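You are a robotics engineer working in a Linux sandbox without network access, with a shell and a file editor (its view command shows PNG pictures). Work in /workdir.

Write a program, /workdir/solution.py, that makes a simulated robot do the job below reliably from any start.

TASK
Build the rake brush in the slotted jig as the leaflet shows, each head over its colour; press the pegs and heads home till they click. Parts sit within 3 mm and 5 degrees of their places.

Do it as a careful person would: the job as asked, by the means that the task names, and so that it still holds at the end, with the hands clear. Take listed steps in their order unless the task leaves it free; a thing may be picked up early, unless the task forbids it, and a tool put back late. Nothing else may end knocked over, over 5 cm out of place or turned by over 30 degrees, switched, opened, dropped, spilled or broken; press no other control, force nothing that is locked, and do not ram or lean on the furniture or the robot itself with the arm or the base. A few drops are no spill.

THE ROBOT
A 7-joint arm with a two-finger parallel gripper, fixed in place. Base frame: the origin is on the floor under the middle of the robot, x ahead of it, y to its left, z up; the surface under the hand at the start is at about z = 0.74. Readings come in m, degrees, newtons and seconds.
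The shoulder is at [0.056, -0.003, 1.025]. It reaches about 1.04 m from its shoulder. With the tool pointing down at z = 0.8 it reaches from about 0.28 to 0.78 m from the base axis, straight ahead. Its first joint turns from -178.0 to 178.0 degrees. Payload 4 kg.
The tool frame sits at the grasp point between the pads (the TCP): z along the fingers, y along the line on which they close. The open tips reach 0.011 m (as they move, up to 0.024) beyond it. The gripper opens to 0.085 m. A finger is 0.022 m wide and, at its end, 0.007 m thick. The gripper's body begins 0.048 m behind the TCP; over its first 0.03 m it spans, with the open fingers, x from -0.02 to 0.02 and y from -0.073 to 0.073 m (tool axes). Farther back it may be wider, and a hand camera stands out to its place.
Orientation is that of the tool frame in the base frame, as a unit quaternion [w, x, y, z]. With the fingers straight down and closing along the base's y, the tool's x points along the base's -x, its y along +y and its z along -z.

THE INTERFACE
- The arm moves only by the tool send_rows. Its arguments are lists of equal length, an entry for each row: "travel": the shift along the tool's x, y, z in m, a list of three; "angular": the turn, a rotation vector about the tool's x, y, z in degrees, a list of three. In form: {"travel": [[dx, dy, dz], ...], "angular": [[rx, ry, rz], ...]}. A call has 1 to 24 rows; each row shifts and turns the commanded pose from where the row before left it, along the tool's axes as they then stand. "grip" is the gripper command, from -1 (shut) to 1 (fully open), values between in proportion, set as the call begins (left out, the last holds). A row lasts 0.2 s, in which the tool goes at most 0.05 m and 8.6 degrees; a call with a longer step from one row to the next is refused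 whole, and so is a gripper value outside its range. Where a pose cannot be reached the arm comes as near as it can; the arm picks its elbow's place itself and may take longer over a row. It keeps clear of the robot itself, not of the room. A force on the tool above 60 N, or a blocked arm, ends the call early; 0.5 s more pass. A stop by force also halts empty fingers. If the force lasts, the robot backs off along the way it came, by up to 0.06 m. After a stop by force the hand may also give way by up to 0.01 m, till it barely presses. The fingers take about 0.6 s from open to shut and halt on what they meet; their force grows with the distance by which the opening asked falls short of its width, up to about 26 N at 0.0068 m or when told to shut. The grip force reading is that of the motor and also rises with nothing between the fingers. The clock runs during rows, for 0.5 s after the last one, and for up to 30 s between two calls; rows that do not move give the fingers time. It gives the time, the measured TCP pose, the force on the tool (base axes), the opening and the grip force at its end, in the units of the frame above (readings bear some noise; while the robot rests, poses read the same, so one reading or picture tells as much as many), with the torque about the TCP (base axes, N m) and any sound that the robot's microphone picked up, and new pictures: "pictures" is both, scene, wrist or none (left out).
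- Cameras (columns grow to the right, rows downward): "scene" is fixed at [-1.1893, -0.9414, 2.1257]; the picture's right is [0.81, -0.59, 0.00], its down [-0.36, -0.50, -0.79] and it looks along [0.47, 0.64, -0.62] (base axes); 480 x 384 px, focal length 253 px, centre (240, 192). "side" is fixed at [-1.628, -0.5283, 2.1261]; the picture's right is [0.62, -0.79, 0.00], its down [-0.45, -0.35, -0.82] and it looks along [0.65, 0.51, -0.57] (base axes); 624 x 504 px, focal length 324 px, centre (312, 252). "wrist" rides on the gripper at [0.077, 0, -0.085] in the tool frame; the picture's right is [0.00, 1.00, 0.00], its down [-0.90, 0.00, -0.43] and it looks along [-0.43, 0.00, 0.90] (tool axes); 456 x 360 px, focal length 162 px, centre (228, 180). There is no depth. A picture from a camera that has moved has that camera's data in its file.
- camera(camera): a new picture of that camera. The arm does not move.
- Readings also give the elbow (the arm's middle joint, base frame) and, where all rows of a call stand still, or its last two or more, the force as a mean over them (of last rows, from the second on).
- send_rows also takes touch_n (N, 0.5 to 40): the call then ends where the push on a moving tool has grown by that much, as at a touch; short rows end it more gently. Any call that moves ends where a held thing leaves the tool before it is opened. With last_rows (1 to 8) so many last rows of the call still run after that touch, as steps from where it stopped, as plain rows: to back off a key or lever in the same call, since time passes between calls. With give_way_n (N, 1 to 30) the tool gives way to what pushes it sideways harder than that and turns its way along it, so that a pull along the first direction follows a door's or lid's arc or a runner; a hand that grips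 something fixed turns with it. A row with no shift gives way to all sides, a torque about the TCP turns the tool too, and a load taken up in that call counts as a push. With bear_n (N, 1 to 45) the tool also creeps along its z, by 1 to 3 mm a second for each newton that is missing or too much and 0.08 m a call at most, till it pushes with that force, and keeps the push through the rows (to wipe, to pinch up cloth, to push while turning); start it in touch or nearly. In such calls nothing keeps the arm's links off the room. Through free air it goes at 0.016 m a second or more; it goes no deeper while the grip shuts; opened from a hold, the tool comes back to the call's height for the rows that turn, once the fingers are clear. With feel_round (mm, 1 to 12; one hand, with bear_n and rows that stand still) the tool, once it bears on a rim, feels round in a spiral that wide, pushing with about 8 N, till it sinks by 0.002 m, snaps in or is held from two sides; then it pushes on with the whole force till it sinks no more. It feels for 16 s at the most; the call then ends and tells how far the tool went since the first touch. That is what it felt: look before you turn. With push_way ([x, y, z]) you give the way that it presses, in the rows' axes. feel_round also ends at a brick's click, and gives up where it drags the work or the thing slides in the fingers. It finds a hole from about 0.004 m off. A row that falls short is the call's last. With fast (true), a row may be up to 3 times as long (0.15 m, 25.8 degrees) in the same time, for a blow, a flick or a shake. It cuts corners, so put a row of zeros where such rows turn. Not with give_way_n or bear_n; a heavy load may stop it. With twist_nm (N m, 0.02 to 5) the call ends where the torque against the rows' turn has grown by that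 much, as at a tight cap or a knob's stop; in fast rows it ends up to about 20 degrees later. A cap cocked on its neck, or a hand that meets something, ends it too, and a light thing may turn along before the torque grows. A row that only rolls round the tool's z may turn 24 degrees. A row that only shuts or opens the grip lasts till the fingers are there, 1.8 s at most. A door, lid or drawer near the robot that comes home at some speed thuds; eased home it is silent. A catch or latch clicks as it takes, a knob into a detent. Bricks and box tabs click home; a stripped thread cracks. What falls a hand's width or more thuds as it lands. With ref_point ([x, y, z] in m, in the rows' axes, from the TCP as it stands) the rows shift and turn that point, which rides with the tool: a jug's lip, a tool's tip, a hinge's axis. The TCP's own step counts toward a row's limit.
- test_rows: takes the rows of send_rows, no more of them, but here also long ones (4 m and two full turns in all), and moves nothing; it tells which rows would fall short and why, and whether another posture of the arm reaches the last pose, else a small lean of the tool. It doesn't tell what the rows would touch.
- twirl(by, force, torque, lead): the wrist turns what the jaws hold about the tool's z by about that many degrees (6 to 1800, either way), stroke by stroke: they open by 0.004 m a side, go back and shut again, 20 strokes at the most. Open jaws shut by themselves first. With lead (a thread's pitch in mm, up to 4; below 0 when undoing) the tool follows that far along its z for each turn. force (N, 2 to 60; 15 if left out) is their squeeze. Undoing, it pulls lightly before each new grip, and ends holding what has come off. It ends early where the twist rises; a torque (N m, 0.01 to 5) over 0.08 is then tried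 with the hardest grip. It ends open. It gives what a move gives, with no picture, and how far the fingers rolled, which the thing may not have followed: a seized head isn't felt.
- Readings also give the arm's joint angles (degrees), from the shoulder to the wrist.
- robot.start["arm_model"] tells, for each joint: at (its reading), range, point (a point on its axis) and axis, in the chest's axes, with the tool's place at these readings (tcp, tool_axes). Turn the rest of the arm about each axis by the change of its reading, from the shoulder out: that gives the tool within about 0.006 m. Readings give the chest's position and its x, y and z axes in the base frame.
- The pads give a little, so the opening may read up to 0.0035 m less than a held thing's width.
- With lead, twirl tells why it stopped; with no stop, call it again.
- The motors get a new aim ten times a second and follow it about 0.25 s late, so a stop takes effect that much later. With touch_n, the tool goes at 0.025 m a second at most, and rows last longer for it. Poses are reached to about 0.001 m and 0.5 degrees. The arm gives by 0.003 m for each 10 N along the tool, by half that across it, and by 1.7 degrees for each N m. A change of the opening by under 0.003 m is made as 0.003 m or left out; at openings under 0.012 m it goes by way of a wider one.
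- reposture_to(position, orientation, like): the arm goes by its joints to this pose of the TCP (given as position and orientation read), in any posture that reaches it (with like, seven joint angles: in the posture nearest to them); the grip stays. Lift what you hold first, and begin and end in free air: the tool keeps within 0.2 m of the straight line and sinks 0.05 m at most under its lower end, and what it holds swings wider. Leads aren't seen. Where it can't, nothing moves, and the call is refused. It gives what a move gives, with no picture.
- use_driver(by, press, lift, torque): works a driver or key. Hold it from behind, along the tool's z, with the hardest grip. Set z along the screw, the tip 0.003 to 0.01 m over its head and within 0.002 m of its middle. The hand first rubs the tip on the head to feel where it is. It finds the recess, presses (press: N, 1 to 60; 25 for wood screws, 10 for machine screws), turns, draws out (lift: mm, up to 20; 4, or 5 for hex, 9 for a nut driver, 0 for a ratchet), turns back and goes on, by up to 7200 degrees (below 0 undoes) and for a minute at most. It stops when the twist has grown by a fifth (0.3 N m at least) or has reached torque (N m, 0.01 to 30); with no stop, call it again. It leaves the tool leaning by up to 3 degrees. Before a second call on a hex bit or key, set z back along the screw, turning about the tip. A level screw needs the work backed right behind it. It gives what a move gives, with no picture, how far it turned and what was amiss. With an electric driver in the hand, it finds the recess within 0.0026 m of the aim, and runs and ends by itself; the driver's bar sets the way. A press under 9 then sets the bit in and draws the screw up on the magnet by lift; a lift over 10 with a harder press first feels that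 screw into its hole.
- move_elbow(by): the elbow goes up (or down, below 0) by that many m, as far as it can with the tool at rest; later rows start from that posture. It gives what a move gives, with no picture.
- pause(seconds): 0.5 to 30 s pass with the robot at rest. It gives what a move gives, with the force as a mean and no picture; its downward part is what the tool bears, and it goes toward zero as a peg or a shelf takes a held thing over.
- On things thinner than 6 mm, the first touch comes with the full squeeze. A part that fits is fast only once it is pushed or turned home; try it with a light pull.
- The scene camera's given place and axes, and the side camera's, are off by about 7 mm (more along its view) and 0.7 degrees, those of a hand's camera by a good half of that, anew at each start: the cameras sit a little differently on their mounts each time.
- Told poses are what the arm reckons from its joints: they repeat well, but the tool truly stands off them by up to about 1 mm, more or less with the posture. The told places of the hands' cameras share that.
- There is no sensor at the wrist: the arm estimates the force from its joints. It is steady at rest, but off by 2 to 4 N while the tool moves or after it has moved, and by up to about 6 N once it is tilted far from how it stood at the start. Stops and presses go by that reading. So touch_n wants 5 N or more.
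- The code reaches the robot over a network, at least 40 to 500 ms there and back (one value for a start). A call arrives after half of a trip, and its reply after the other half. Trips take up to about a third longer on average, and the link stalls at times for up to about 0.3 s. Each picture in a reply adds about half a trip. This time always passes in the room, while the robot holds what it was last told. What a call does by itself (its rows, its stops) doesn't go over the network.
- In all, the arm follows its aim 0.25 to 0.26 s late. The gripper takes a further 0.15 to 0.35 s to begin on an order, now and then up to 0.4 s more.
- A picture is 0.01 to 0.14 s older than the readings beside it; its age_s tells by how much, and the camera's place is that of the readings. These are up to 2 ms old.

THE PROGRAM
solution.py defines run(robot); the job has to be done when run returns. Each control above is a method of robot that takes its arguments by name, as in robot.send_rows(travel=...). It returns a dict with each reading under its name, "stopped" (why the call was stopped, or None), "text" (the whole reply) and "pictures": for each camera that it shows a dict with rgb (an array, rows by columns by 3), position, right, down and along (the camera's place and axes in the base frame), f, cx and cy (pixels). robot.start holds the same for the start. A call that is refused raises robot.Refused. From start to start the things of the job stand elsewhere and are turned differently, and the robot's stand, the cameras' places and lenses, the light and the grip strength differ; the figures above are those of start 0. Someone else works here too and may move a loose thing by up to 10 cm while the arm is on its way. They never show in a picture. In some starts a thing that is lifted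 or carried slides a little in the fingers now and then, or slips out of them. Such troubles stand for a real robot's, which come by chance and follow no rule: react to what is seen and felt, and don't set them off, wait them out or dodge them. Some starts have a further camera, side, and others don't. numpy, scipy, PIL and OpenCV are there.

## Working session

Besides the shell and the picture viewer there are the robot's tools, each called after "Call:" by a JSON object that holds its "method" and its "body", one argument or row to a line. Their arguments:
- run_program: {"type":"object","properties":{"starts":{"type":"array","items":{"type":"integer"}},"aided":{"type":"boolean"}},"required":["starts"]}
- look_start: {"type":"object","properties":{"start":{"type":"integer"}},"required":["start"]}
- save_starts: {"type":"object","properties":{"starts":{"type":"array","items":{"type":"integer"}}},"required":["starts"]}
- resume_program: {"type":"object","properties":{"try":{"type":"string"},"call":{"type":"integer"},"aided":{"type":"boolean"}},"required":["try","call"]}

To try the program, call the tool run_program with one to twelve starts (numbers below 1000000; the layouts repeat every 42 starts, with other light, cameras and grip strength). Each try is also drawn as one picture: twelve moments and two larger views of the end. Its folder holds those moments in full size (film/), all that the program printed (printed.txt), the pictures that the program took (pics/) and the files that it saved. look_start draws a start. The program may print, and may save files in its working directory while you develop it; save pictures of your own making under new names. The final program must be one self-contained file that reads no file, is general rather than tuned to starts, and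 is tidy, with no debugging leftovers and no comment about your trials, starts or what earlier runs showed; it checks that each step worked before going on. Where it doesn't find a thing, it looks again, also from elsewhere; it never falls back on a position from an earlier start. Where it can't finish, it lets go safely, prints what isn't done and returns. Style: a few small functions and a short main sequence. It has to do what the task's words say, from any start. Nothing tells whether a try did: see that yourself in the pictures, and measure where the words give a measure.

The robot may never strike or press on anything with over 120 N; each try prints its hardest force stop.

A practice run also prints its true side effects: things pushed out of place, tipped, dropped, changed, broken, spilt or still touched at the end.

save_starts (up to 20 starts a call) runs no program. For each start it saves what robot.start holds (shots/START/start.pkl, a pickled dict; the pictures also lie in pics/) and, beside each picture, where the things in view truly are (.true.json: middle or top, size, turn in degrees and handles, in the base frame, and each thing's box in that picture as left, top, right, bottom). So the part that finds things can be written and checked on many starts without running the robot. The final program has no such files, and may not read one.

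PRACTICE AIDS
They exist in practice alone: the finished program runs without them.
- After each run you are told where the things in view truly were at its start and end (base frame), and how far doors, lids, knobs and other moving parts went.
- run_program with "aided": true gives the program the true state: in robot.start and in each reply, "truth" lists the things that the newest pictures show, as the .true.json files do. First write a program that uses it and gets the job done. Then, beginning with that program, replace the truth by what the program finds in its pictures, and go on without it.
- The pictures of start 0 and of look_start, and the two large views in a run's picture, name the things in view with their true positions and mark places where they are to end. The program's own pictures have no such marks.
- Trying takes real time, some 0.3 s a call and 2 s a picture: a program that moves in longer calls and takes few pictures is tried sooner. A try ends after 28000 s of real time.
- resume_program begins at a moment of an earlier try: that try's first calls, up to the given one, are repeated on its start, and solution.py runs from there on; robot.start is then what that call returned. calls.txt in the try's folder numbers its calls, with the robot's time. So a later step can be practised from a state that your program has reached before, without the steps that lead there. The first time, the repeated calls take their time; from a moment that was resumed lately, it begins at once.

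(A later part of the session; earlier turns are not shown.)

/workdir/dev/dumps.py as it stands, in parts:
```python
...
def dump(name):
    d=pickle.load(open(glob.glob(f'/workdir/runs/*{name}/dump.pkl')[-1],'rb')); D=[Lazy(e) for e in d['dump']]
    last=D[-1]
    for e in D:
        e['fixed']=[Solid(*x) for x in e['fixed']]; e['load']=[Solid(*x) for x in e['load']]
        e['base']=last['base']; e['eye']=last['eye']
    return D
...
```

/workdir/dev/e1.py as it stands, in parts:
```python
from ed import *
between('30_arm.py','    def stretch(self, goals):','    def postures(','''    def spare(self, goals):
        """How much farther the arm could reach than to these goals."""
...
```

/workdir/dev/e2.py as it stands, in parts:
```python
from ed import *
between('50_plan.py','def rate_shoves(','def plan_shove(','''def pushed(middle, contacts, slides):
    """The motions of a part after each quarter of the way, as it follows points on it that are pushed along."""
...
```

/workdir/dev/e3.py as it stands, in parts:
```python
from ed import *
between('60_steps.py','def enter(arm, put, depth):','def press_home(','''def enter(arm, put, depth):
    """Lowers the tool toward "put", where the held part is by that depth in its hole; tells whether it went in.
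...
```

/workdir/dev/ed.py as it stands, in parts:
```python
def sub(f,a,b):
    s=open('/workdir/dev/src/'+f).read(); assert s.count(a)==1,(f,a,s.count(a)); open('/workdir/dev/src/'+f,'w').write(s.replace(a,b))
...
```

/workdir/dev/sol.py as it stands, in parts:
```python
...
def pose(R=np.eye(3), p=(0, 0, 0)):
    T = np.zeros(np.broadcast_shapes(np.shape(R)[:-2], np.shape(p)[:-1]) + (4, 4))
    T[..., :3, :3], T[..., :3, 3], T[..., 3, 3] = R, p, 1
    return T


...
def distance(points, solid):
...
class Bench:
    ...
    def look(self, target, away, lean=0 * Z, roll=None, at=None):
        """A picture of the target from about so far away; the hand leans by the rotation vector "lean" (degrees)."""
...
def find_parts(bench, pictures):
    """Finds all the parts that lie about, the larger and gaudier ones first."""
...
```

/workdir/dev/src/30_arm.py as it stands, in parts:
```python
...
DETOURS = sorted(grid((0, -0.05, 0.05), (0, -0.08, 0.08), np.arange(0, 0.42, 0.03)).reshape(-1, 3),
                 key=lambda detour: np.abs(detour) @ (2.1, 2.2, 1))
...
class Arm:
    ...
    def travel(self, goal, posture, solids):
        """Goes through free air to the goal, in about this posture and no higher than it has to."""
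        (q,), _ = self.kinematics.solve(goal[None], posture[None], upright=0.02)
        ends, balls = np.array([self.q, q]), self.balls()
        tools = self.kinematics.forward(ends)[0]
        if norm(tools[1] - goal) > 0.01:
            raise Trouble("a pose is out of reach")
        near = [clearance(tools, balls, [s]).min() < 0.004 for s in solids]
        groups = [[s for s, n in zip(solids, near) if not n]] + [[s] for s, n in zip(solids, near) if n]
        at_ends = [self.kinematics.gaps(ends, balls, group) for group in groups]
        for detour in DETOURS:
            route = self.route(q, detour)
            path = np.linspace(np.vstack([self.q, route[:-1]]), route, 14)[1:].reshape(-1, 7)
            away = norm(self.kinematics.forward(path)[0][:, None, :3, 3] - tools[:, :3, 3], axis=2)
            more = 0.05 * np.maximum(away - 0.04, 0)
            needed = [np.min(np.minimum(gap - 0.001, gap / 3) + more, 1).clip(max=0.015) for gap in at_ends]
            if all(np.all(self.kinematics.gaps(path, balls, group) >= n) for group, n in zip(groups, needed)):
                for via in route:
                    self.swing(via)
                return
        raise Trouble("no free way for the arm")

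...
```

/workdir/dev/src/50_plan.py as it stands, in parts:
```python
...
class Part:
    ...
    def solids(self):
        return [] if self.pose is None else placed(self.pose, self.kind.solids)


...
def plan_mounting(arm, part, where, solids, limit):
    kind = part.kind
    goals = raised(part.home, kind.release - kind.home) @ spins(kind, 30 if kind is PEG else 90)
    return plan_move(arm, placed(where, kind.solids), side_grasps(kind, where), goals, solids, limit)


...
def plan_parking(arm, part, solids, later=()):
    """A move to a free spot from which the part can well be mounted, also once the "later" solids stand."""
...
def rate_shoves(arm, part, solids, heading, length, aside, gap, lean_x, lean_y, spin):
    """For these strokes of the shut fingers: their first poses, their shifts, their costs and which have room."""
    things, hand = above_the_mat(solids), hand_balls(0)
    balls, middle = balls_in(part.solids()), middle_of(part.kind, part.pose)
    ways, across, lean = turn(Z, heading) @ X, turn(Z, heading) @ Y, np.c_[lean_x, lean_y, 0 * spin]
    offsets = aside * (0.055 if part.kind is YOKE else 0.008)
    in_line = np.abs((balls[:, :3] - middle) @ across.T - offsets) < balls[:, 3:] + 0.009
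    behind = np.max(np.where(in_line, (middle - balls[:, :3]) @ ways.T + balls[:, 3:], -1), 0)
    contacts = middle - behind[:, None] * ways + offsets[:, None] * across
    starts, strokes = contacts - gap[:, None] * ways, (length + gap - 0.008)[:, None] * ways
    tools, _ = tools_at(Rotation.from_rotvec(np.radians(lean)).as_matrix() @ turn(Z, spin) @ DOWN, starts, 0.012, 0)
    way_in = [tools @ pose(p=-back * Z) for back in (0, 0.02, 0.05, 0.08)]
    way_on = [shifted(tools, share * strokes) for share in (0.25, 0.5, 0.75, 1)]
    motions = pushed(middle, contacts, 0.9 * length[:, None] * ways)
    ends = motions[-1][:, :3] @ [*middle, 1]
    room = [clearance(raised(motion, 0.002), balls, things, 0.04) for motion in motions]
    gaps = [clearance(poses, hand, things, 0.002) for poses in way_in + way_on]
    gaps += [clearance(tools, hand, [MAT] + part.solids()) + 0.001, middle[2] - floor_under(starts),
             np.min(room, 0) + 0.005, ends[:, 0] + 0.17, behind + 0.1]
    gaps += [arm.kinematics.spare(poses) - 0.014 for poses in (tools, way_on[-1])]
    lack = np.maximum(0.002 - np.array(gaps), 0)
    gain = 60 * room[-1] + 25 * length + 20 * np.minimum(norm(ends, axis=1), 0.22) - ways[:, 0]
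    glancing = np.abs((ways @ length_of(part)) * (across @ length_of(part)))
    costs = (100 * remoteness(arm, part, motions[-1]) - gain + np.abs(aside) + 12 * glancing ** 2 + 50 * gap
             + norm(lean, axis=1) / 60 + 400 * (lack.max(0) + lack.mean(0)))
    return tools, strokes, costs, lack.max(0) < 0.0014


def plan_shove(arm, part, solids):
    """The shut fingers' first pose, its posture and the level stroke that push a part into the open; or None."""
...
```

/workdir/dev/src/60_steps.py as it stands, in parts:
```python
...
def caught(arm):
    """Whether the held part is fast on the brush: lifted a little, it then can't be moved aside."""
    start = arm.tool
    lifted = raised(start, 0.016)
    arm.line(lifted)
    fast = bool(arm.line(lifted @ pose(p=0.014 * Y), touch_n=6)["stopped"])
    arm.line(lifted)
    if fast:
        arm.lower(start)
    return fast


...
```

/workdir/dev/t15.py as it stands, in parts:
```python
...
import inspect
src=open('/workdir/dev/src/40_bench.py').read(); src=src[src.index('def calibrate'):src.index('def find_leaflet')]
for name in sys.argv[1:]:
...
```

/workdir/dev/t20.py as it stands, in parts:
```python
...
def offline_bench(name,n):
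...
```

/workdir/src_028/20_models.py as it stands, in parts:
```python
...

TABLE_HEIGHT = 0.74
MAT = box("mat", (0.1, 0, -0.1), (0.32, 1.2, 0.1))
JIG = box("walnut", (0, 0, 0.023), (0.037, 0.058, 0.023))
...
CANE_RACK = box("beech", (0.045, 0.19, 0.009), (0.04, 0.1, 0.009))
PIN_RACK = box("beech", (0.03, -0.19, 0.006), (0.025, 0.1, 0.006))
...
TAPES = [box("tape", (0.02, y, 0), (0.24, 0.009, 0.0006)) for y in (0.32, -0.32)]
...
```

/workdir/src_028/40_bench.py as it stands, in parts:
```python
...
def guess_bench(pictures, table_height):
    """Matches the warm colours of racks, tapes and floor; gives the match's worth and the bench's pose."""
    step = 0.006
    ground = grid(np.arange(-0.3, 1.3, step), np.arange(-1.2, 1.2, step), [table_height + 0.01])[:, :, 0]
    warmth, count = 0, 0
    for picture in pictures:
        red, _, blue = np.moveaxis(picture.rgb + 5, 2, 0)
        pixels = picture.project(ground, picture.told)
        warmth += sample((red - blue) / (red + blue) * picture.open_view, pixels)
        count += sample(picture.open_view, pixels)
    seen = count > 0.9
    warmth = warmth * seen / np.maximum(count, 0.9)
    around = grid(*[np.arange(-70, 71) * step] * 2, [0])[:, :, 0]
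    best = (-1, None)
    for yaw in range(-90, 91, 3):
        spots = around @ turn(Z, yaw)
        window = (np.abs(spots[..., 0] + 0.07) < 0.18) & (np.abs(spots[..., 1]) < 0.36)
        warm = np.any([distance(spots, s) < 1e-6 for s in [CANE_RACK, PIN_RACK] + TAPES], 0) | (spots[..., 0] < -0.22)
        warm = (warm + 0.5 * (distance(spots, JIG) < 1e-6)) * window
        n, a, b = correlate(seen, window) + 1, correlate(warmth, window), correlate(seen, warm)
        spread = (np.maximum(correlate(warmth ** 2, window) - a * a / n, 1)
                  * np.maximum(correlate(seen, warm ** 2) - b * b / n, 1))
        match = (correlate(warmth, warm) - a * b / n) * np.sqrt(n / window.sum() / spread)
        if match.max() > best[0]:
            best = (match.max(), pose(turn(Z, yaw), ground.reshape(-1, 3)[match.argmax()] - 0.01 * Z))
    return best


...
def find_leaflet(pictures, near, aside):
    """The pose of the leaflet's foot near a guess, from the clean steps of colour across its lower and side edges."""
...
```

```bash
cd /workdir/dev; cat > e4.py <<'EOF'
from ed import *
sub('60_steps.py','touch_n=6)["stopped"])','touch_n=8)["stopped"])')
sub('30_arm.py','''        for detour in DETOURS:
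''','''        to_the_edge = min(TABLE_EDGE + 0.05 - tools[:, 0, 3].min(), 0) if self.load else -1
        for detour in sorted(DETOURS, key=lambda detour: detour[0] < to_the_edge):
''')
sub('20_models.py','''TABLE_HEIGHT = 0.74
''','''TABLE_HEIGHT, TABLE_EDGE = 0.74, -0.22
''')
sub('40_bench.py','''        warm = np.any([distance(spots, s) < 1e-6 for s in [CANE_RACK, PIN_RACK] + TAPES], 0) | (spots[..., 0] < -0.22)
        warm = (warm + 0.5''','''        warm = np.any([distance(spots, s) < 1e-6 for s in [CANE_RACK, PIN_RACK] + TAPES], 0)
        warm = ((warm | (spots[..., 0] < TABLE_EDGE)) + 0.5''')
sub('50_plan.py','ends[:, 0] + 0.17,','ends[:, 0] - TABLE_EDGE - 0.05,')
EOF
python e4.py; ./build.sh debug.py
cat > t48.py <<'EOF'
import resource,tracemalloc
exec(open('/workdir/dev/t20.py').read().split("if __name__")[0])
rss=lambda:resource.getrusage(0).ru_maxrss//1024
D=dump('031_start49')[:16]; b=offline_bench('031_start49',45); import gc; gc.collect()
pics=[e['pic'] for e in D[2:15]]
def peak(name,f):
    tracemalloc.start(); t=time.time(); r=f(); print(name,tracemalloc.get_traced_memory()[1]>>20,'MB %.1fs'%(time.time()-t)); tracemalloc.stop(); return r
peak('guess',lambda:guess_bench([e['pic'] for e in D[:2]],0.74))
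peak('leaflet',lambda:find_leaflet(pics,pose(p=0.12*X),0.12))
for p in b.parts: p.pose=None
peak('find_parts',lambda:find_parts(b,pics))
h=b.parts[10]
peak('mount',lambda:plan_mounting(b.arm,h,h.pose,b.solids(h),7))
peak('park',lambda:plan_parking(b.arm,h,b.solids(h)))
peak('shove',lambda:plan_shove(b.arm,h,b.solids(h)))
y=b.parts[6]; peak('shove',lambda:plan_shove(b.arm,y,b.solids(y)))
peak('look',lambda:b.look(np.zeros(3),0.2))
EOF
timeout 500 python t48.py
```

```text
1596 ../solution.py
guess 18 MB 3.4s
leaflet 156 MB 3.4s
find_parts 93 MB 1.1sTraceback (most recent call last):
  File "/workdir/dev/t48.py", line 12, in <module>
    h=b.parts[10]
      ~~~~~~~^^^^
IndexError: list index out of range
```

```bash
cd /workdir/dev; sed -i "s/offline_bench('031_start49',45)/offline_bench('031_start49',80)/; s/for p in b.parts: p.pose=None/for p in b.parts: p.mounted=False/" t48.py; timeout 500 python t48.py
```

```text
guess 18 MB 3.9s
leaflet 156 MB 2.8s
find_parts 217 MB 38.8s
mount 124 MB 2.4s
park 124 MB 2.9s
shove 85 MB 4.7s
shove 85 MB 25.7s
go [ -0.  -77.  115.5] [ 0.  0. -1.] [-22.8   38.41   6.    88.7   -4.65  53.15 120.31]
look 46 MB 1.0s
```

```bash
cd /workdir; ls dev dev/src; wc -l dev/src/*.py; cat dev/build.sh
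```

```text
dev:
build.sh
cache
calib.pkl
calib1.py
calib2.py
carry.py
ctx.sh
data.py
debug.py
dettest.py
dumps.py
e1.py
e2.py
e3.py
e4.py
ed.py
edge0.py
exp1.py
exp2.py
exp3.py
exp4.py
exp5.py
geo1.py
geo2.npy
geo2.py
geo3.npy
geo3.py
geo4.py
geo5.py
kin.py
lab.py
leaf.py
lib0.py
load.py
mkexp.py
mkresume.py
montage.py
plantest.py
plot.py
prep.py
resume.py
sol.py
src
state_028_start26_616.pkl
state_031_start47_622.pkl
state_031_start48_475.pkl
stats.pkl
stats.py
survey_prog.py
t1.py
t10.py
t11.py
t12.py
t13.py
t14.py
t15.py
t16.py
t17.py
t18.py
t19.py
t2.py
t20.py
t21.py
t22.py
t23.py
t24.py
t25.py
t26.py
t27.py
t28.py
t29.py
t3.py
t30.py
t31.py
t32.py
t33.py
t4.py
t40.py
t41.py
t42.py
t43.py
t44.py
t45.py
t46.py
t47.py
t48.py
t5.py
t6.py
t7.py
t8.py
t9.py
truth.py
truthparts.py
v1.png
x1.py
x2.py

dev/src:
10_base.py
20_models.py
30_arm.py
40_bench.py
45_parts.py
50_plan.py
55_look.py
60_steps.py
  139 dev/src/10_base.py
   79 dev/src/20_models.py
  213 dev/src/30_arm.py
  166 dev/src/40_bench.py
  213 dev/src/45_parts.py
  252 dev/src/50_plan.py
  161 dev/src/55_look.py
  286 dev/src/60_steps.py
 1509 total
#!/bin/bash
# build.sh [extra.py ...] : concatenates src/*.py (and extras) into solution.py and dev/sol.py
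cd /workdir/dev
cat src/*.py > sol.py
cat sol.py "$@" > ../solution.py
python -m py_compile ../solution.py && wc -l ../solution.py
```

```bash
cd /workdir/dev/src; cat 10_base.py 20_models.py 30_arm.py
```

```text
"""Builds the rake brush in its jig: stock, five canes, yoke, two pegs, five heads.

Lengths are in metres. Once the bench is found, everything is reckoned in the bench frame: origin on
the mat under the jig's slot, x away from the robot, y to its left, z up. A part's own frame has its
origin in the middle of its lower end and its z pointing up, as it stands in the finished brush.
"""
from collections import namedtuple
from itertools import islice

import cv2
import numpy as np
from numpy.linalg import inv, norm
from scipy.optimize import linear_sum_assignment
from scipy.spatial.transform import Rotation

X, Y, Z = np.eye(3)
DOWN = np.diag([-1.0, 1.0, -1.0])
RANDOM = np.random.default_rng(1)


class Trouble(Exception):
    """A step didn't work."""


class Lost(Trouble):
    """A part is nowhere to be seen."""


# ---------------------------------------------------------------- poses and solids

def unit(v):
    return v / (norm(v, axis=-1, keepdims=True) + 1e-12)


def turn(axis, degrees):
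    return Rotation.from_rotvec(np.multiply.outer(np.radians(degrees), unit(axis))).as_matrix()


def pose(R=np.eye(3), p=(0, 0, 0)):
    T = np.zeros(np.broadcast_shapes(np.shape(R)[:-2], np.shape(p)[:-1]) + (4, 4))
    T[..., :3, :3], T[..., :3, 3], T[..., 3, 3] = R, p, 1
    return T


def nudged(x):
    """The pose of a shift x[:3] and a rotation vector x[3:6]."""
    return pose(Rotation.from_rotvec(x[3:6]).as_matrix(), x[:3])


def shifted(T, by):
    return pose(T[..., :3, :3], T[..., :3, 3] + by)


def raised(T, by):
    return shifted(T, np.multiply.outer(by, Z))


def apply(T, points):
    return np.asarray(points) @ T[:3, :3].T + T[:3, 3]


def angle_between(a, b):
    return np.degrees(np.arccos(np.clip(np.sum(unit(a) * unit(b), -1), -1, 1)))


def grid(*axes):
    return np.stack(np.meshgrid(*axes, indexing="ij"), -1)


def choices(*axes):
    """Every combination of these values, as one flat array for each."""
    return grid(*axes).reshape(-1, len(axes)).T


Solid = namedtuple("Solid", "stuff pose half round")


def box(stuff, centre, half, R=np.eye(3)):
    return Solid(stuff, pose(R, centre), np.array(half), False)


def rod(stuff, low, high, radius, x=0.0, y=0.0):
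    return Solid(stuff, pose(p=(x, y, (low + high) / 2)), np.array([radius, radius, (high - low) / 2]), True)


def corners(solid):
    return apply(solid.pose, grid(*[(-h, h) for h in solid.half]).reshape(-1, 3))


def placed(T, solids):
    return [s._replace(pose=T @ s.pose) for s in solids]


def distance(points, solid):
    local = np.abs((points - solid.pose[:3, 3]) @ solid.pose[:3, :3])
    if solid.round:
        local[..., 0] = np.hypot(local[..., 0], local[..., 1])
        local[..., 1] = -1
    beyond = local - solid.half
    return norm(np.maximum(beyond, 0), axis=-1) + np.minimum(beyond.max(-1), 0)


def hit(origin, rays, solid):
    """After how many of their lengths the rays meet the solid (infinite if they miss it)."""
    o, d = (origin - solid.pose[:3, 3]) @ solid.pose[:3, :3], rays @ solid.pose[:3, :3] + 1e-12
    middle, half = -o / d, solid.half / np.abs(d)
    if solid.round:
        flat = np.sum(d[..., :2] ** 2, -1, keepdims=True)
        middle[..., :2] = -np.sum(o[..., :2] * d[..., :2], -1, keepdims=True) / flat
        square = middle[..., :1] ** 2 - (np.sum(o[..., :2] ** 2, -1, keepdims=True) - solid.half[0] ** 2) / flat
        half[..., :2] = np.sqrt(np.maximum(square, 0))
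    near, far = (middle - half).max(-1), (middle + half).min(-1)
    return np.where((near < far) & (far > 0), near, np.inf)


def balls_in(solids):
    """Balls (x, y, z, radius) that about fill these solids."""
    balls = []
    for s in solids:
        r = s.half.min()
        centres = grid(*[np.linspace(r - h, h - r, 1 + int(np.ceil(1.4 * (h - r) / r))) for h in s.half])
        balls += [(*c, r) for c in apply(s.pose, centres.reshape(-1, 3))]
    return np.array(balls).reshape(-1, 4)


def clearance(poses, balls, solids, enough=0.02):
    """For each pose, the least gap between the balls carried by it and the solids."""
    points = balls[:, :3] @ poses[:, :3, :3].transpose(0, 2, 1) + poses[:, None, :3, 3]
    gaps = np.full(points.shape[:2], enough)
    pad = balls[:, 3:] + enough
    low, high = points.min(0, initial=9) - pad, points.max(0, initial=-9) + pad
    for s in solids:
        extent = np.abs(s.pose[:3, :3]) @ s.half
        near = np.all((low < s.pose[:3, 3] + extent) & (high > s.pose[:3, 3] - extent), 1)
        if near.any():
            gaps[:, near] = np.minimum(gaps[:, near], distance(points[:, near], s) - balls[near, 3])
    return gaps.min(1)


# ---------------------------------------------------------------- the bench, the parts and the hand

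TABLE_HEIGHT, TABLE_EDGE = 0.74, -0.22
MAT = box("mat", (0.1, 0, -0.1), (0.32, 1.2, 0.1))
JIG = box("walnut", (0, 0, 0.023), (0.037, 0.058, 0.023))
LABEL = box("other", (-0.037, 0, 0.024), (0.0003, 0.058, 0.019))
CANE_RACK = box("beech", (0.045, 0.19, 0.009), (0.04, 0.1, 0.009))
PIN_RACK = box("beech", (0.03, -0.19, 0.006), (0.025, 0.1, 0.006))
PINS = [rod("beech", 0.01, 0.022, 0.005, 0.03, -0.19 + 0.04 * i) for i in range(-2, 3)]
TAPES = [box("tape", (0.02, y, 0), (0.24, 0.009, 0.0006)) for y in (0.32, -0.32)]
OTHER_BAYS = [box("other", (-0.11, -0.57, 0.035), (0.021, 0.2, 0.037)),
              box("other", (-0.005, -0.585, 0.035), (0.035, 0.2, 0.037)),
              box("other", (-0.11, 0.57, 0.012), (0.025, 0.203, 0.013)),
              box("other", (-0.01, 0.6, 0.04), (0.03, 0.187, 0.04))]
LEAFLET = [box("other", (0.092, 0, 0.125), (0.022, 0.214, 0.154), turn(Y, 30)),
           box("other", (0.125, 0, 0.05), (0.07, 0.214, 0.05))]
OTHER_LEAFLETS = placed(pose(p=(0.118, 0.6, 0)), LEAFLET) + placed(pose(p=(0.118, -0.615, 0)), LEAFLET)
FIXED = [MAT, JIG, LABEL, CANE_RACK, PIN_RACK] + PINS + TAPES + OTHER_BAYS + OTHER_LEAFLETS

CANE_HOLES = [pose(p=(0.067, 0.19 + 0.041 * i, 0.005)) for i in range(-2, 3)]
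COLOURS = ["flax", "pine", "rush", "heather", "hemp"]
ROW, PEG_PLACE = 0.022 * np.arange(-2, 3), 0.066

# width: between the pads; grippable: the stretch that they may take, best at "balance"; home: the height of the
# lower end in the finished brush; entry: its height where it meets its place; release: where the fingers let go.
Kind = namedtuple("Kind", "name length width grippable balance home entry release solids")
STOCK = Kind("stock", 0.112, 0.026, (0.002, 0.062), 0.08, 0.006, 0.046, 0.026,
             [box("beech", (0, 0, 0.05), (0.011, 0.013, 0.05)), box("beech", (0, 0, 0.101), (0.011, 0.076, 0.011))]
             + [box("beech", (0, 0.038 * s, 0.0855), (0.011, 0.034, 0.01), turn(X, 21.5 * s)) for s in (1, -1)])
CANE = Kind("cane", 0.066, 0.012, (0.024, 0.065), 0.055, 0.102, 0.118, 0.102,
            [rod("cane", 0, 0.066, 0.006), rod("cane", 0.016, 0.021, 0.008)])
YOKE = Kind("yoke", 0.01, 0.022, (-0.075, 0.075), 0, 0.123, 0.168, 0.123,
            [box("cherry", (0, 0, 0.005), (0.011, 0.076, 0.005))])
PEG = Kind("peg", 0.041, 0.013, (0.027, 0.041), 0.034, 0.106, 0.133, 0.113,
           [rod("peg", 0, 0.027, 0.003), rod("peg", 0.027, 0.041, 0.0065)])
PEG_ON_ITS_TIP = pose(p=0.027 * Z) @ pose(turn(Y, -8)) @ pose(p=-0.027 * Z)
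HEADS = [Kind(f"{colour} head", 0.068, 0.018, (0.004, 0.066), 0.03, 0.153, 0.168, 0.153,
              [rod("twine", 0, 0.014, 0.0093), rod(colour, 0.014, 0.068, 0.0093)]) for colour in COLOURS]

ARM_LENGTH, HAND_LENGTH, FULL_OPENING = 0.735, 0.31, 0.085
CAMERA_MOUNT = pose(turn(Y, -25.5) @ turn(Z, 90), (0.077, 0, -0.0845))


def floor_under(points):
    """The height of the mat, the jig or a rack at these places."""
    return sum(2 * s.half[2] * (distance(points * (1, 1, 0) + 0.001 * Z, s) < 0) for s in (JIG, CANE_RACK, PIN_RACK))


def tip_reach(opening):
    """How far the finger tips stand beyond the TCP; they swing forward as they close."""
    return np.sqrt(0.0575 ** 2 - (opening / 2 - 0.0057) ** 2) - 0.033


def finger_solids(opening):
    y, z = opening / 2, tip_reach(opening)
    solids = []
    for s in (1, -1):
        solids += [box("hand", (0, s * (y + 0.0036), z - 0.0188), (0.011, 0.0036, 0.0188)),
                   box("hand", (0, s * (y + 0.0095), z - 0.027), (0.008, 0.0045, 0.015)),
                   box("hand", (0, s * (y + 0.013), z - 0.057), (0.018, 0.011, 0.017)),
                   box("hand", (0, s * (y + 0.026), z - 0.056), (0.0135, 0.012, 0.012))]
    return solids


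def hand_balls(opening):
    """Balls for the fingers, the gripper's body, the camera and the wrist, in the tool frame."""
    y, z = opening / 2, tip_reach(opening)
    tips = [(a, s * (y + b), z - 0.001, 0.001) for a in np.linspace(-0.01, 0.01, 5) for b in (0.001, 0.006)
            for s in (1, -1)]
    shut = 1 - opening / FULL_OPENING
    knuckle = (0.062 - 0.007 * shut ** 2, 0.024 * shut - 0.087)
    links = np.vstack([np.linspace(knuckle, (y + 0.0255, z - 0.051), 6), np.linspace(knuckle, (0.03, -0.083), 4)[1:]])
    body = [(a, s * b, c, 0.0085) for b, c in links for a in (-0.007, 0.007) for s in (1, -1)]
    body += [(0, b * (0.014 + y / 2), -0.068, 0.022) for b in (-1, -0.4, 0.4, 1)]
    body += [(0, 0, c, 0.042) for c in (-0.1, -0.125)] + [(0, 0, c, 0.049) for c in np.arange(-0.31, -0.14, 0.027)]
    block = [(a, b, c, 0.011) for a in (-0.038, -0.052) for b in (-0.014, 0, 0.014) for c in (-0.089, -0.105, -0.121)]
    cameras = [(0.083, 0, -0.098, 0.024), (0.055, 0, -0.112, 0.016)]
    cameras += [(0.058, b, -0.155, 0.022) for b in np.linspace(-0.032, 0.032, 5)]
    return np.vstack([balls_in(finger_solids(opening)), tips, body, block, cameras])


# ---------------------------------------------------------------- the arm

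DETOURS = sorted(grid((0, -0.05, 0.05), (0, -0.08, 0.08), np.arange(0, 0.42, 0.03)).reshape(-1, 3),
                 key=lambda detour: np.abs(detour) @ (2.1, 2.2, 1))


class Kinematics:
    """Forward and inverse kinematics, for many postures at once."""

    def __init__(self, start, base, offsets=0):
        model = start["arm_model"]
        chest = base @ pose(np.array(start["chest axes"]).T, start["chest position"])
        self.base = base
        self.at = np.radians(model["at"]) - offsets
        self.low, self.high = np.radians(model["range"]).T
        self.points = apply(chest, model["point"])
        self.axes = unit(np.array(model["axis"]) @ chest[:3, :3].T)
        self.tool = chest @ pose(Rotation.from_matrix(np.array(model["tool_axes"]).T).as_matrix(), model["tcp"])

    def forward(self, q):
        """The tool's poses, and a point on each joint's axis with that axis."""
        R, p = np.tile(np.eye(3), (len(q), 1, 1)), np.zeros((len(q), 3))
        points, axes = [], []
        for point, axis, angle in zip(self.points, self.axes, (q - self.at).T):
            points.append(R @ point + p)
            axes.append(R @ axis)
            R = R @ Rotation.from_rotvec(angle[:, None] * axis).as_matrix()
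            p = points[-1] - R @ point
        return pose(R, p) @ self.tool, np.stack(points, 1), np.stack(axes, 1)

    def errors(self, q, offsets):
        """What takes the told poses at these postures to the true ones, if the joints read off by the offsets."""
        return self.forward(q + offsets)[0] @ inv(self.forward(q)[0])

    def solve(self, goals, q, rounds=30, upright=0.1):
        """Postures for the goals from the first guesses q, and which of them arrive."""
        low, high = self.low + np.radians(6), self.high - np.radians(6)
        q = np.clip(q, low, high)
        for i in range(rounds):
            T, points, axes = self.forward(q)
            twist = Rotation.from_matrix(goals[..., :3, :3] @ T[:, :3, :3].transpose(0, 2, 1)).as_rotvec()
            error = np.hstack([goals[..., :3, 3] - T[:, :3, 3], 0.3 * twist])
            J = np.concatenate([np.cross(axes, T[:, None, :3, 3] - points), 0.3 * axes], 2)
            ease = -0.15 * ((2 * q - low - high) / (high - low)) ** 7
            ease[:, 2] -= upright * q[:, 2]
            ease *= i < rounds - 8
            rest = error - np.einsum("nj,njk->nk", ease, J)
            step = ease + (J @ np.linalg.solve(J.transpose(0, 2, 1) @ J + 2e-4 * np.eye(6), rest[..., None]))[..., 0]
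            q = np.clip(q + step / np.maximum(1, np.abs(step).max(1, keepdims=True) / 0.4), low, high)
        return q, norm(error, axis=1) < 0.001

    def strain(self, q):
        """Grows as a posture nears a joint's limit, a stretched elbow or a straight wrist."""
        room = np.degrees(np.minimum(q - self.low, self.high - q))
        room[:, 3] = np.minimum(room[:, 3], np.degrees(q[:, 3]) - 15)
        straight = np.exp(-(np.degrees(q[:, 5]) / 18) ** 2)
        return 3 * np.exp(-np.maximum(room, 0) / 8).sum(1) + straight + 0.5 * q[:, 2] ** 2 + 0.1 * q[:, 4] ** 2

    def spare(self, goals):
        """How much farther the arm could reach than to these goals."""
        return ARM_LENGTH - norm(goals[:, :3, 3] - HAND_LENGTH * goals[:, :3, 2] - self.points[1], axis=1)

    def stretch(self, goals):
        """A quick guess at the strain of reaching far out; infinite for goals out of reach."""
        spare = self.spare(goals)
        return np.where(spare > 0.01, 3 * np.exp(-np.abs(spare) / 0.015), np.inf)

    def postures(self, goals, near, calm=0.0):
        """For each goal the easiest posture and its cost (infinite if none); "calm" prices swings of the wrist."""
        wrist = apply(inv(self.base), goals[:, :3, 3] - HAND_LENGTH * goals[:, :3, 2])
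        seeds = np.radians([(0, 35, 0, 85, j5, j6, j7) for j5, j6 in ((0, 60), (100, 60), (-100, 60), (0, -50))
                            for j7 in (-110, 0, 110)])
        near = np.broadcast_to(near, (len(goals), 7))[:, None]
        q = np.concatenate([np.tile(seeds, (len(goals), 1, 1)), near], 1)
        q[:, :-1, 0] = np.arctan2(wrist[:, 1:2], wrist[:, :1] - 0.06)
        each = q.shape[1]
        q, arrives = self.solve(np.repeat(goals, each, 0), q.reshape(-1, 7))
        way = np.abs(q - np.repeat(near[:, 0], each, 0))
        cost = self.strain(q) + 0.25 * way.max(1) + calm * np.maximum(way[:, [2, 4, 5]].sum(1) - 2, 0)
        cost = np.where(arrives & (np.abs(q[:, 2]) < 1.6), cost, np.inf).reshape(-1, each)
        best = cost.argmin(1) + each * np.arange(len(goals))
        return q[best], cost.min(1)

    def cheapest(self, goals, costs, near):
        """The number of the goal that is best by its cost and its strain, and its posture; None if none is in reach."""
        costs = costs + self.stretch(goals)
        for batch in np.split(np.argsort(costs)[:np.isfinite(costs).sum()], (24, 120, 400)):
            if len(batch):
                postures, strain = self.postures(goals[batch], near)
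                best = np.argmin(costs[batch] + strain)
                if np.isfinite(strain[best]):
                    return batch[best], postures[best]
        return None

    def gaps(self, q, balls, solids):
        """For each posture, the least gap that the hand with its load, and the forearm, keep."""
        T, points, _ = self.forward(q)
        forearm = pose(p=np.linspace(points[:, 3], points[:, 5], 8).reshape(-1, 3))
        return np.minimum(clearance(T, balls, solids),
                          clearance(forearm, np.array([[0, 0, 0, 0.05]]), solids).reshape(8, -1).min(0))


class Arm:
    """The robot, with its readings and moves given in the bench frame."""

    def __init__(self, robot):
        self.robot, self.reading = robot, robot.start
        self.load, self.clicks, self.pops = [], 0, 0
        self.rebase(np.eye(4))

    def rebase(self, bench, offsets=0):
        self.base, self.offsets = inv(bench), offsets
        self.kinematics = Kinematics(self.robot.start, self.base, offsets)
        self.note({**self.reading, "heard": None})
        self.aim = self.tool

    def frame(self, q):
        """What takes poses told at this posture into the bench frame."""
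        return self.kinematics.errors(q[None] - self.offsets, self.offsets)[0] @ self.base

    def note(self, reading):
        w, x, y, z = reading["orientation"]
        self.reading, self.opening, self.q = reading, reading["width"], np.radians(reading["joint angles"])
        self.tool = self.frame(self.q) @ pose(Rotation.from_quat([x, y, z, w]).as_matrix(), reading["position"])
        self.clicks += "snap" in str(reading.get("heard"))
        self.pops += "pop" in str(reading.get("heard"))
        return reading

    def balls(self):
        return np.vstack([hand_balls(self.opening), balls_in(self.load)])

    def rest(self, rows, **options):
        return self.note(self.robot.send_rows(travel=[[0, 0, 0]] * rows, angular=[[0, 0, 0]] * rows, **options))

    def grip(self, opening):
        return self.rest(1, grip=float(np.clip(2 * opening / FULL_OPENING - 1, -1, 1)))

    def line(self, goal, step=0.02, **options):
        """Moves the tool straight to the goal. Rows start from the commanded pose, kept in self.aim."""
        shift = goal[:3, 3] - self.aim[:3, 3]
        twist = Rotation.from_matrix(self.aim[:3, :3].T @ goal[:3, :3]).as_rotvec()
        count = int(np.clip(np.ceil(max(norm(shift) / step, np.degrees(norm(twist)) / 5)), 1, 24))
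        axes = self.aim[:3, :3] @ Rotation.from_rotvec(np.outer(np.arange(count) / count, twist)).as_matrix()
        reading = self.note(self.robot.send_rows(travel=(shift @ axes / count).tolist(),
                                                 angular=[(np.degrees(twist) / count).tolist()] * count, **options))
        left = unit(shift) @ (goal[:3, 3] - self.tool[:3, 3]) if reading["stopped"] else 0
        self.aim = shifted(goal, -left * unit(shift))
        if self.load and self.opening < 0.003:
            raise Trouble("a part slipped out of the fingers")
        return reading

    def lower(self, goal, force=7, step=0.02):
        """Goes gently down to the goal, or to a touch; gives the height that is left."""
        self.line(goal, step, touch_n=force)
        return self.tool[2, 3] - goal[2, 3]

    def route(self, q, detour):
        """Postures on the way to q along the straight line, shifted aside and kept above its lower end by the detour."""
        count = int(np.ceil(np.abs(q - self.q).max() / np.radians(50)))
        share = np.linspace(0, 1, count + 1)[:, None]
        vias = self.q + share * (q - self.q)
        tools = self.kinematics.forward(vias)[0]
        line = tools[0, :3, 3] + share * (tools[-1, :3, 3] - tools[0, :3, 3])
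        lifts = np.maximum(line[:, 2].min() + detour[2] - line[:, 2], 0)
        tools[:, :3, 3] = line + detour * (1, 1, 0) + np.outer(lifts, Z)
        pulled, arrives = self.kinematics.solve(tools, vias, rounds=16, upright=0)
        vias[:, 1] -= np.sign(vias[:, 1]) * lifts / 0.6
        vias[arrives] = pulled[arrives]
        wanted = norm(tools[:, :3, 3] - line, axis=1) > 0.005
        wanted[1:-1] = True
        return np.vstack([vias[wanted], q])

    def travel(self, goal, posture, solids):
        """Goes through free air to the goal, in about this posture and no higher than it has to."""
        (q,), _ = self.kinematics.solve(goal[None], posture[None], upright=0.02)
        ends, balls = np.array([self.q, q]), self.balls()
        tools = self.kinematics.forward(ends)[0]
        if norm(tools[1] - goal) > 0.01:
            raise Trouble("a pose is out of reach")
        near = [clearance(tools, balls, [s]).min() < 0.004 for s in solids]
        groups = [[s for s, n in zip(solids, near) if not n]] + [[s] for s, n in zip(solids, near) if n]
        at_ends = [self.kinematics.gaps(ends, balls, group) for group in groups]
        to_the_edge = min(TABLE_EDGE + 0.05 - tools[:, 0, 3].min(), 0) if self.load else -1
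        for detour in sorted(DETOURS, key=lambda detour: detour[0] < to_the_edge):
            route = self.route(q, detour)
            path = np.linspace(np.vstack([self.q, route[:-1]]), route, 14)[1:].reshape(-1, 7)
            away = norm(self.kinematics.forward(path)[0][:, None, :3, 3] - tools[:, :3, 3], axis=2)
            more = 0.05 * np.maximum(away - 0.04, 0)
            needed = [np.min(np.minimum(gap - 0.001, gap / 3) + more, 1).clip(max=0.015) for gap in at_ends]
            if all(np.all(self.kinematics.gaps(path, balls, group) >= n) for group, n in zip(groups, needed)):
                for via in route:
                    self.swing(via)
                return
        raise Trouble("no free way for the arm")

    def swing(self, q, splits=4):
        """Turns the joints to the posture q; a swing that is refused is tried in two halves."""
        aim = self.kinematics.forward(q[None])[0][0]
        tool = inv(self.frame(q)) @ aim
        x, y, z, w = Rotation.from_matrix(tool[:3, :3]).as_quat()
        try:
            self.note(self.robot.reposture_to(position=tool[:3, 3].tolist(), orientation=[w, x, y, z],
                                              like=np.degrees(q).tolist()))
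        except self.robot.Refused as refusal:
            if not splits:
                raise Trouble(f"the arm refused a move: {refusal}")
            self.swing((self.q + q) / 2, splits - 1)
            return self.swing(q, splits - 1)
        self.aim = self.tool if self.reading["stopped"] else aim
        if self.reading["stopped"]:
            raise Trouble(f"the arm was stopped: {self.reading['stopped']}")
```

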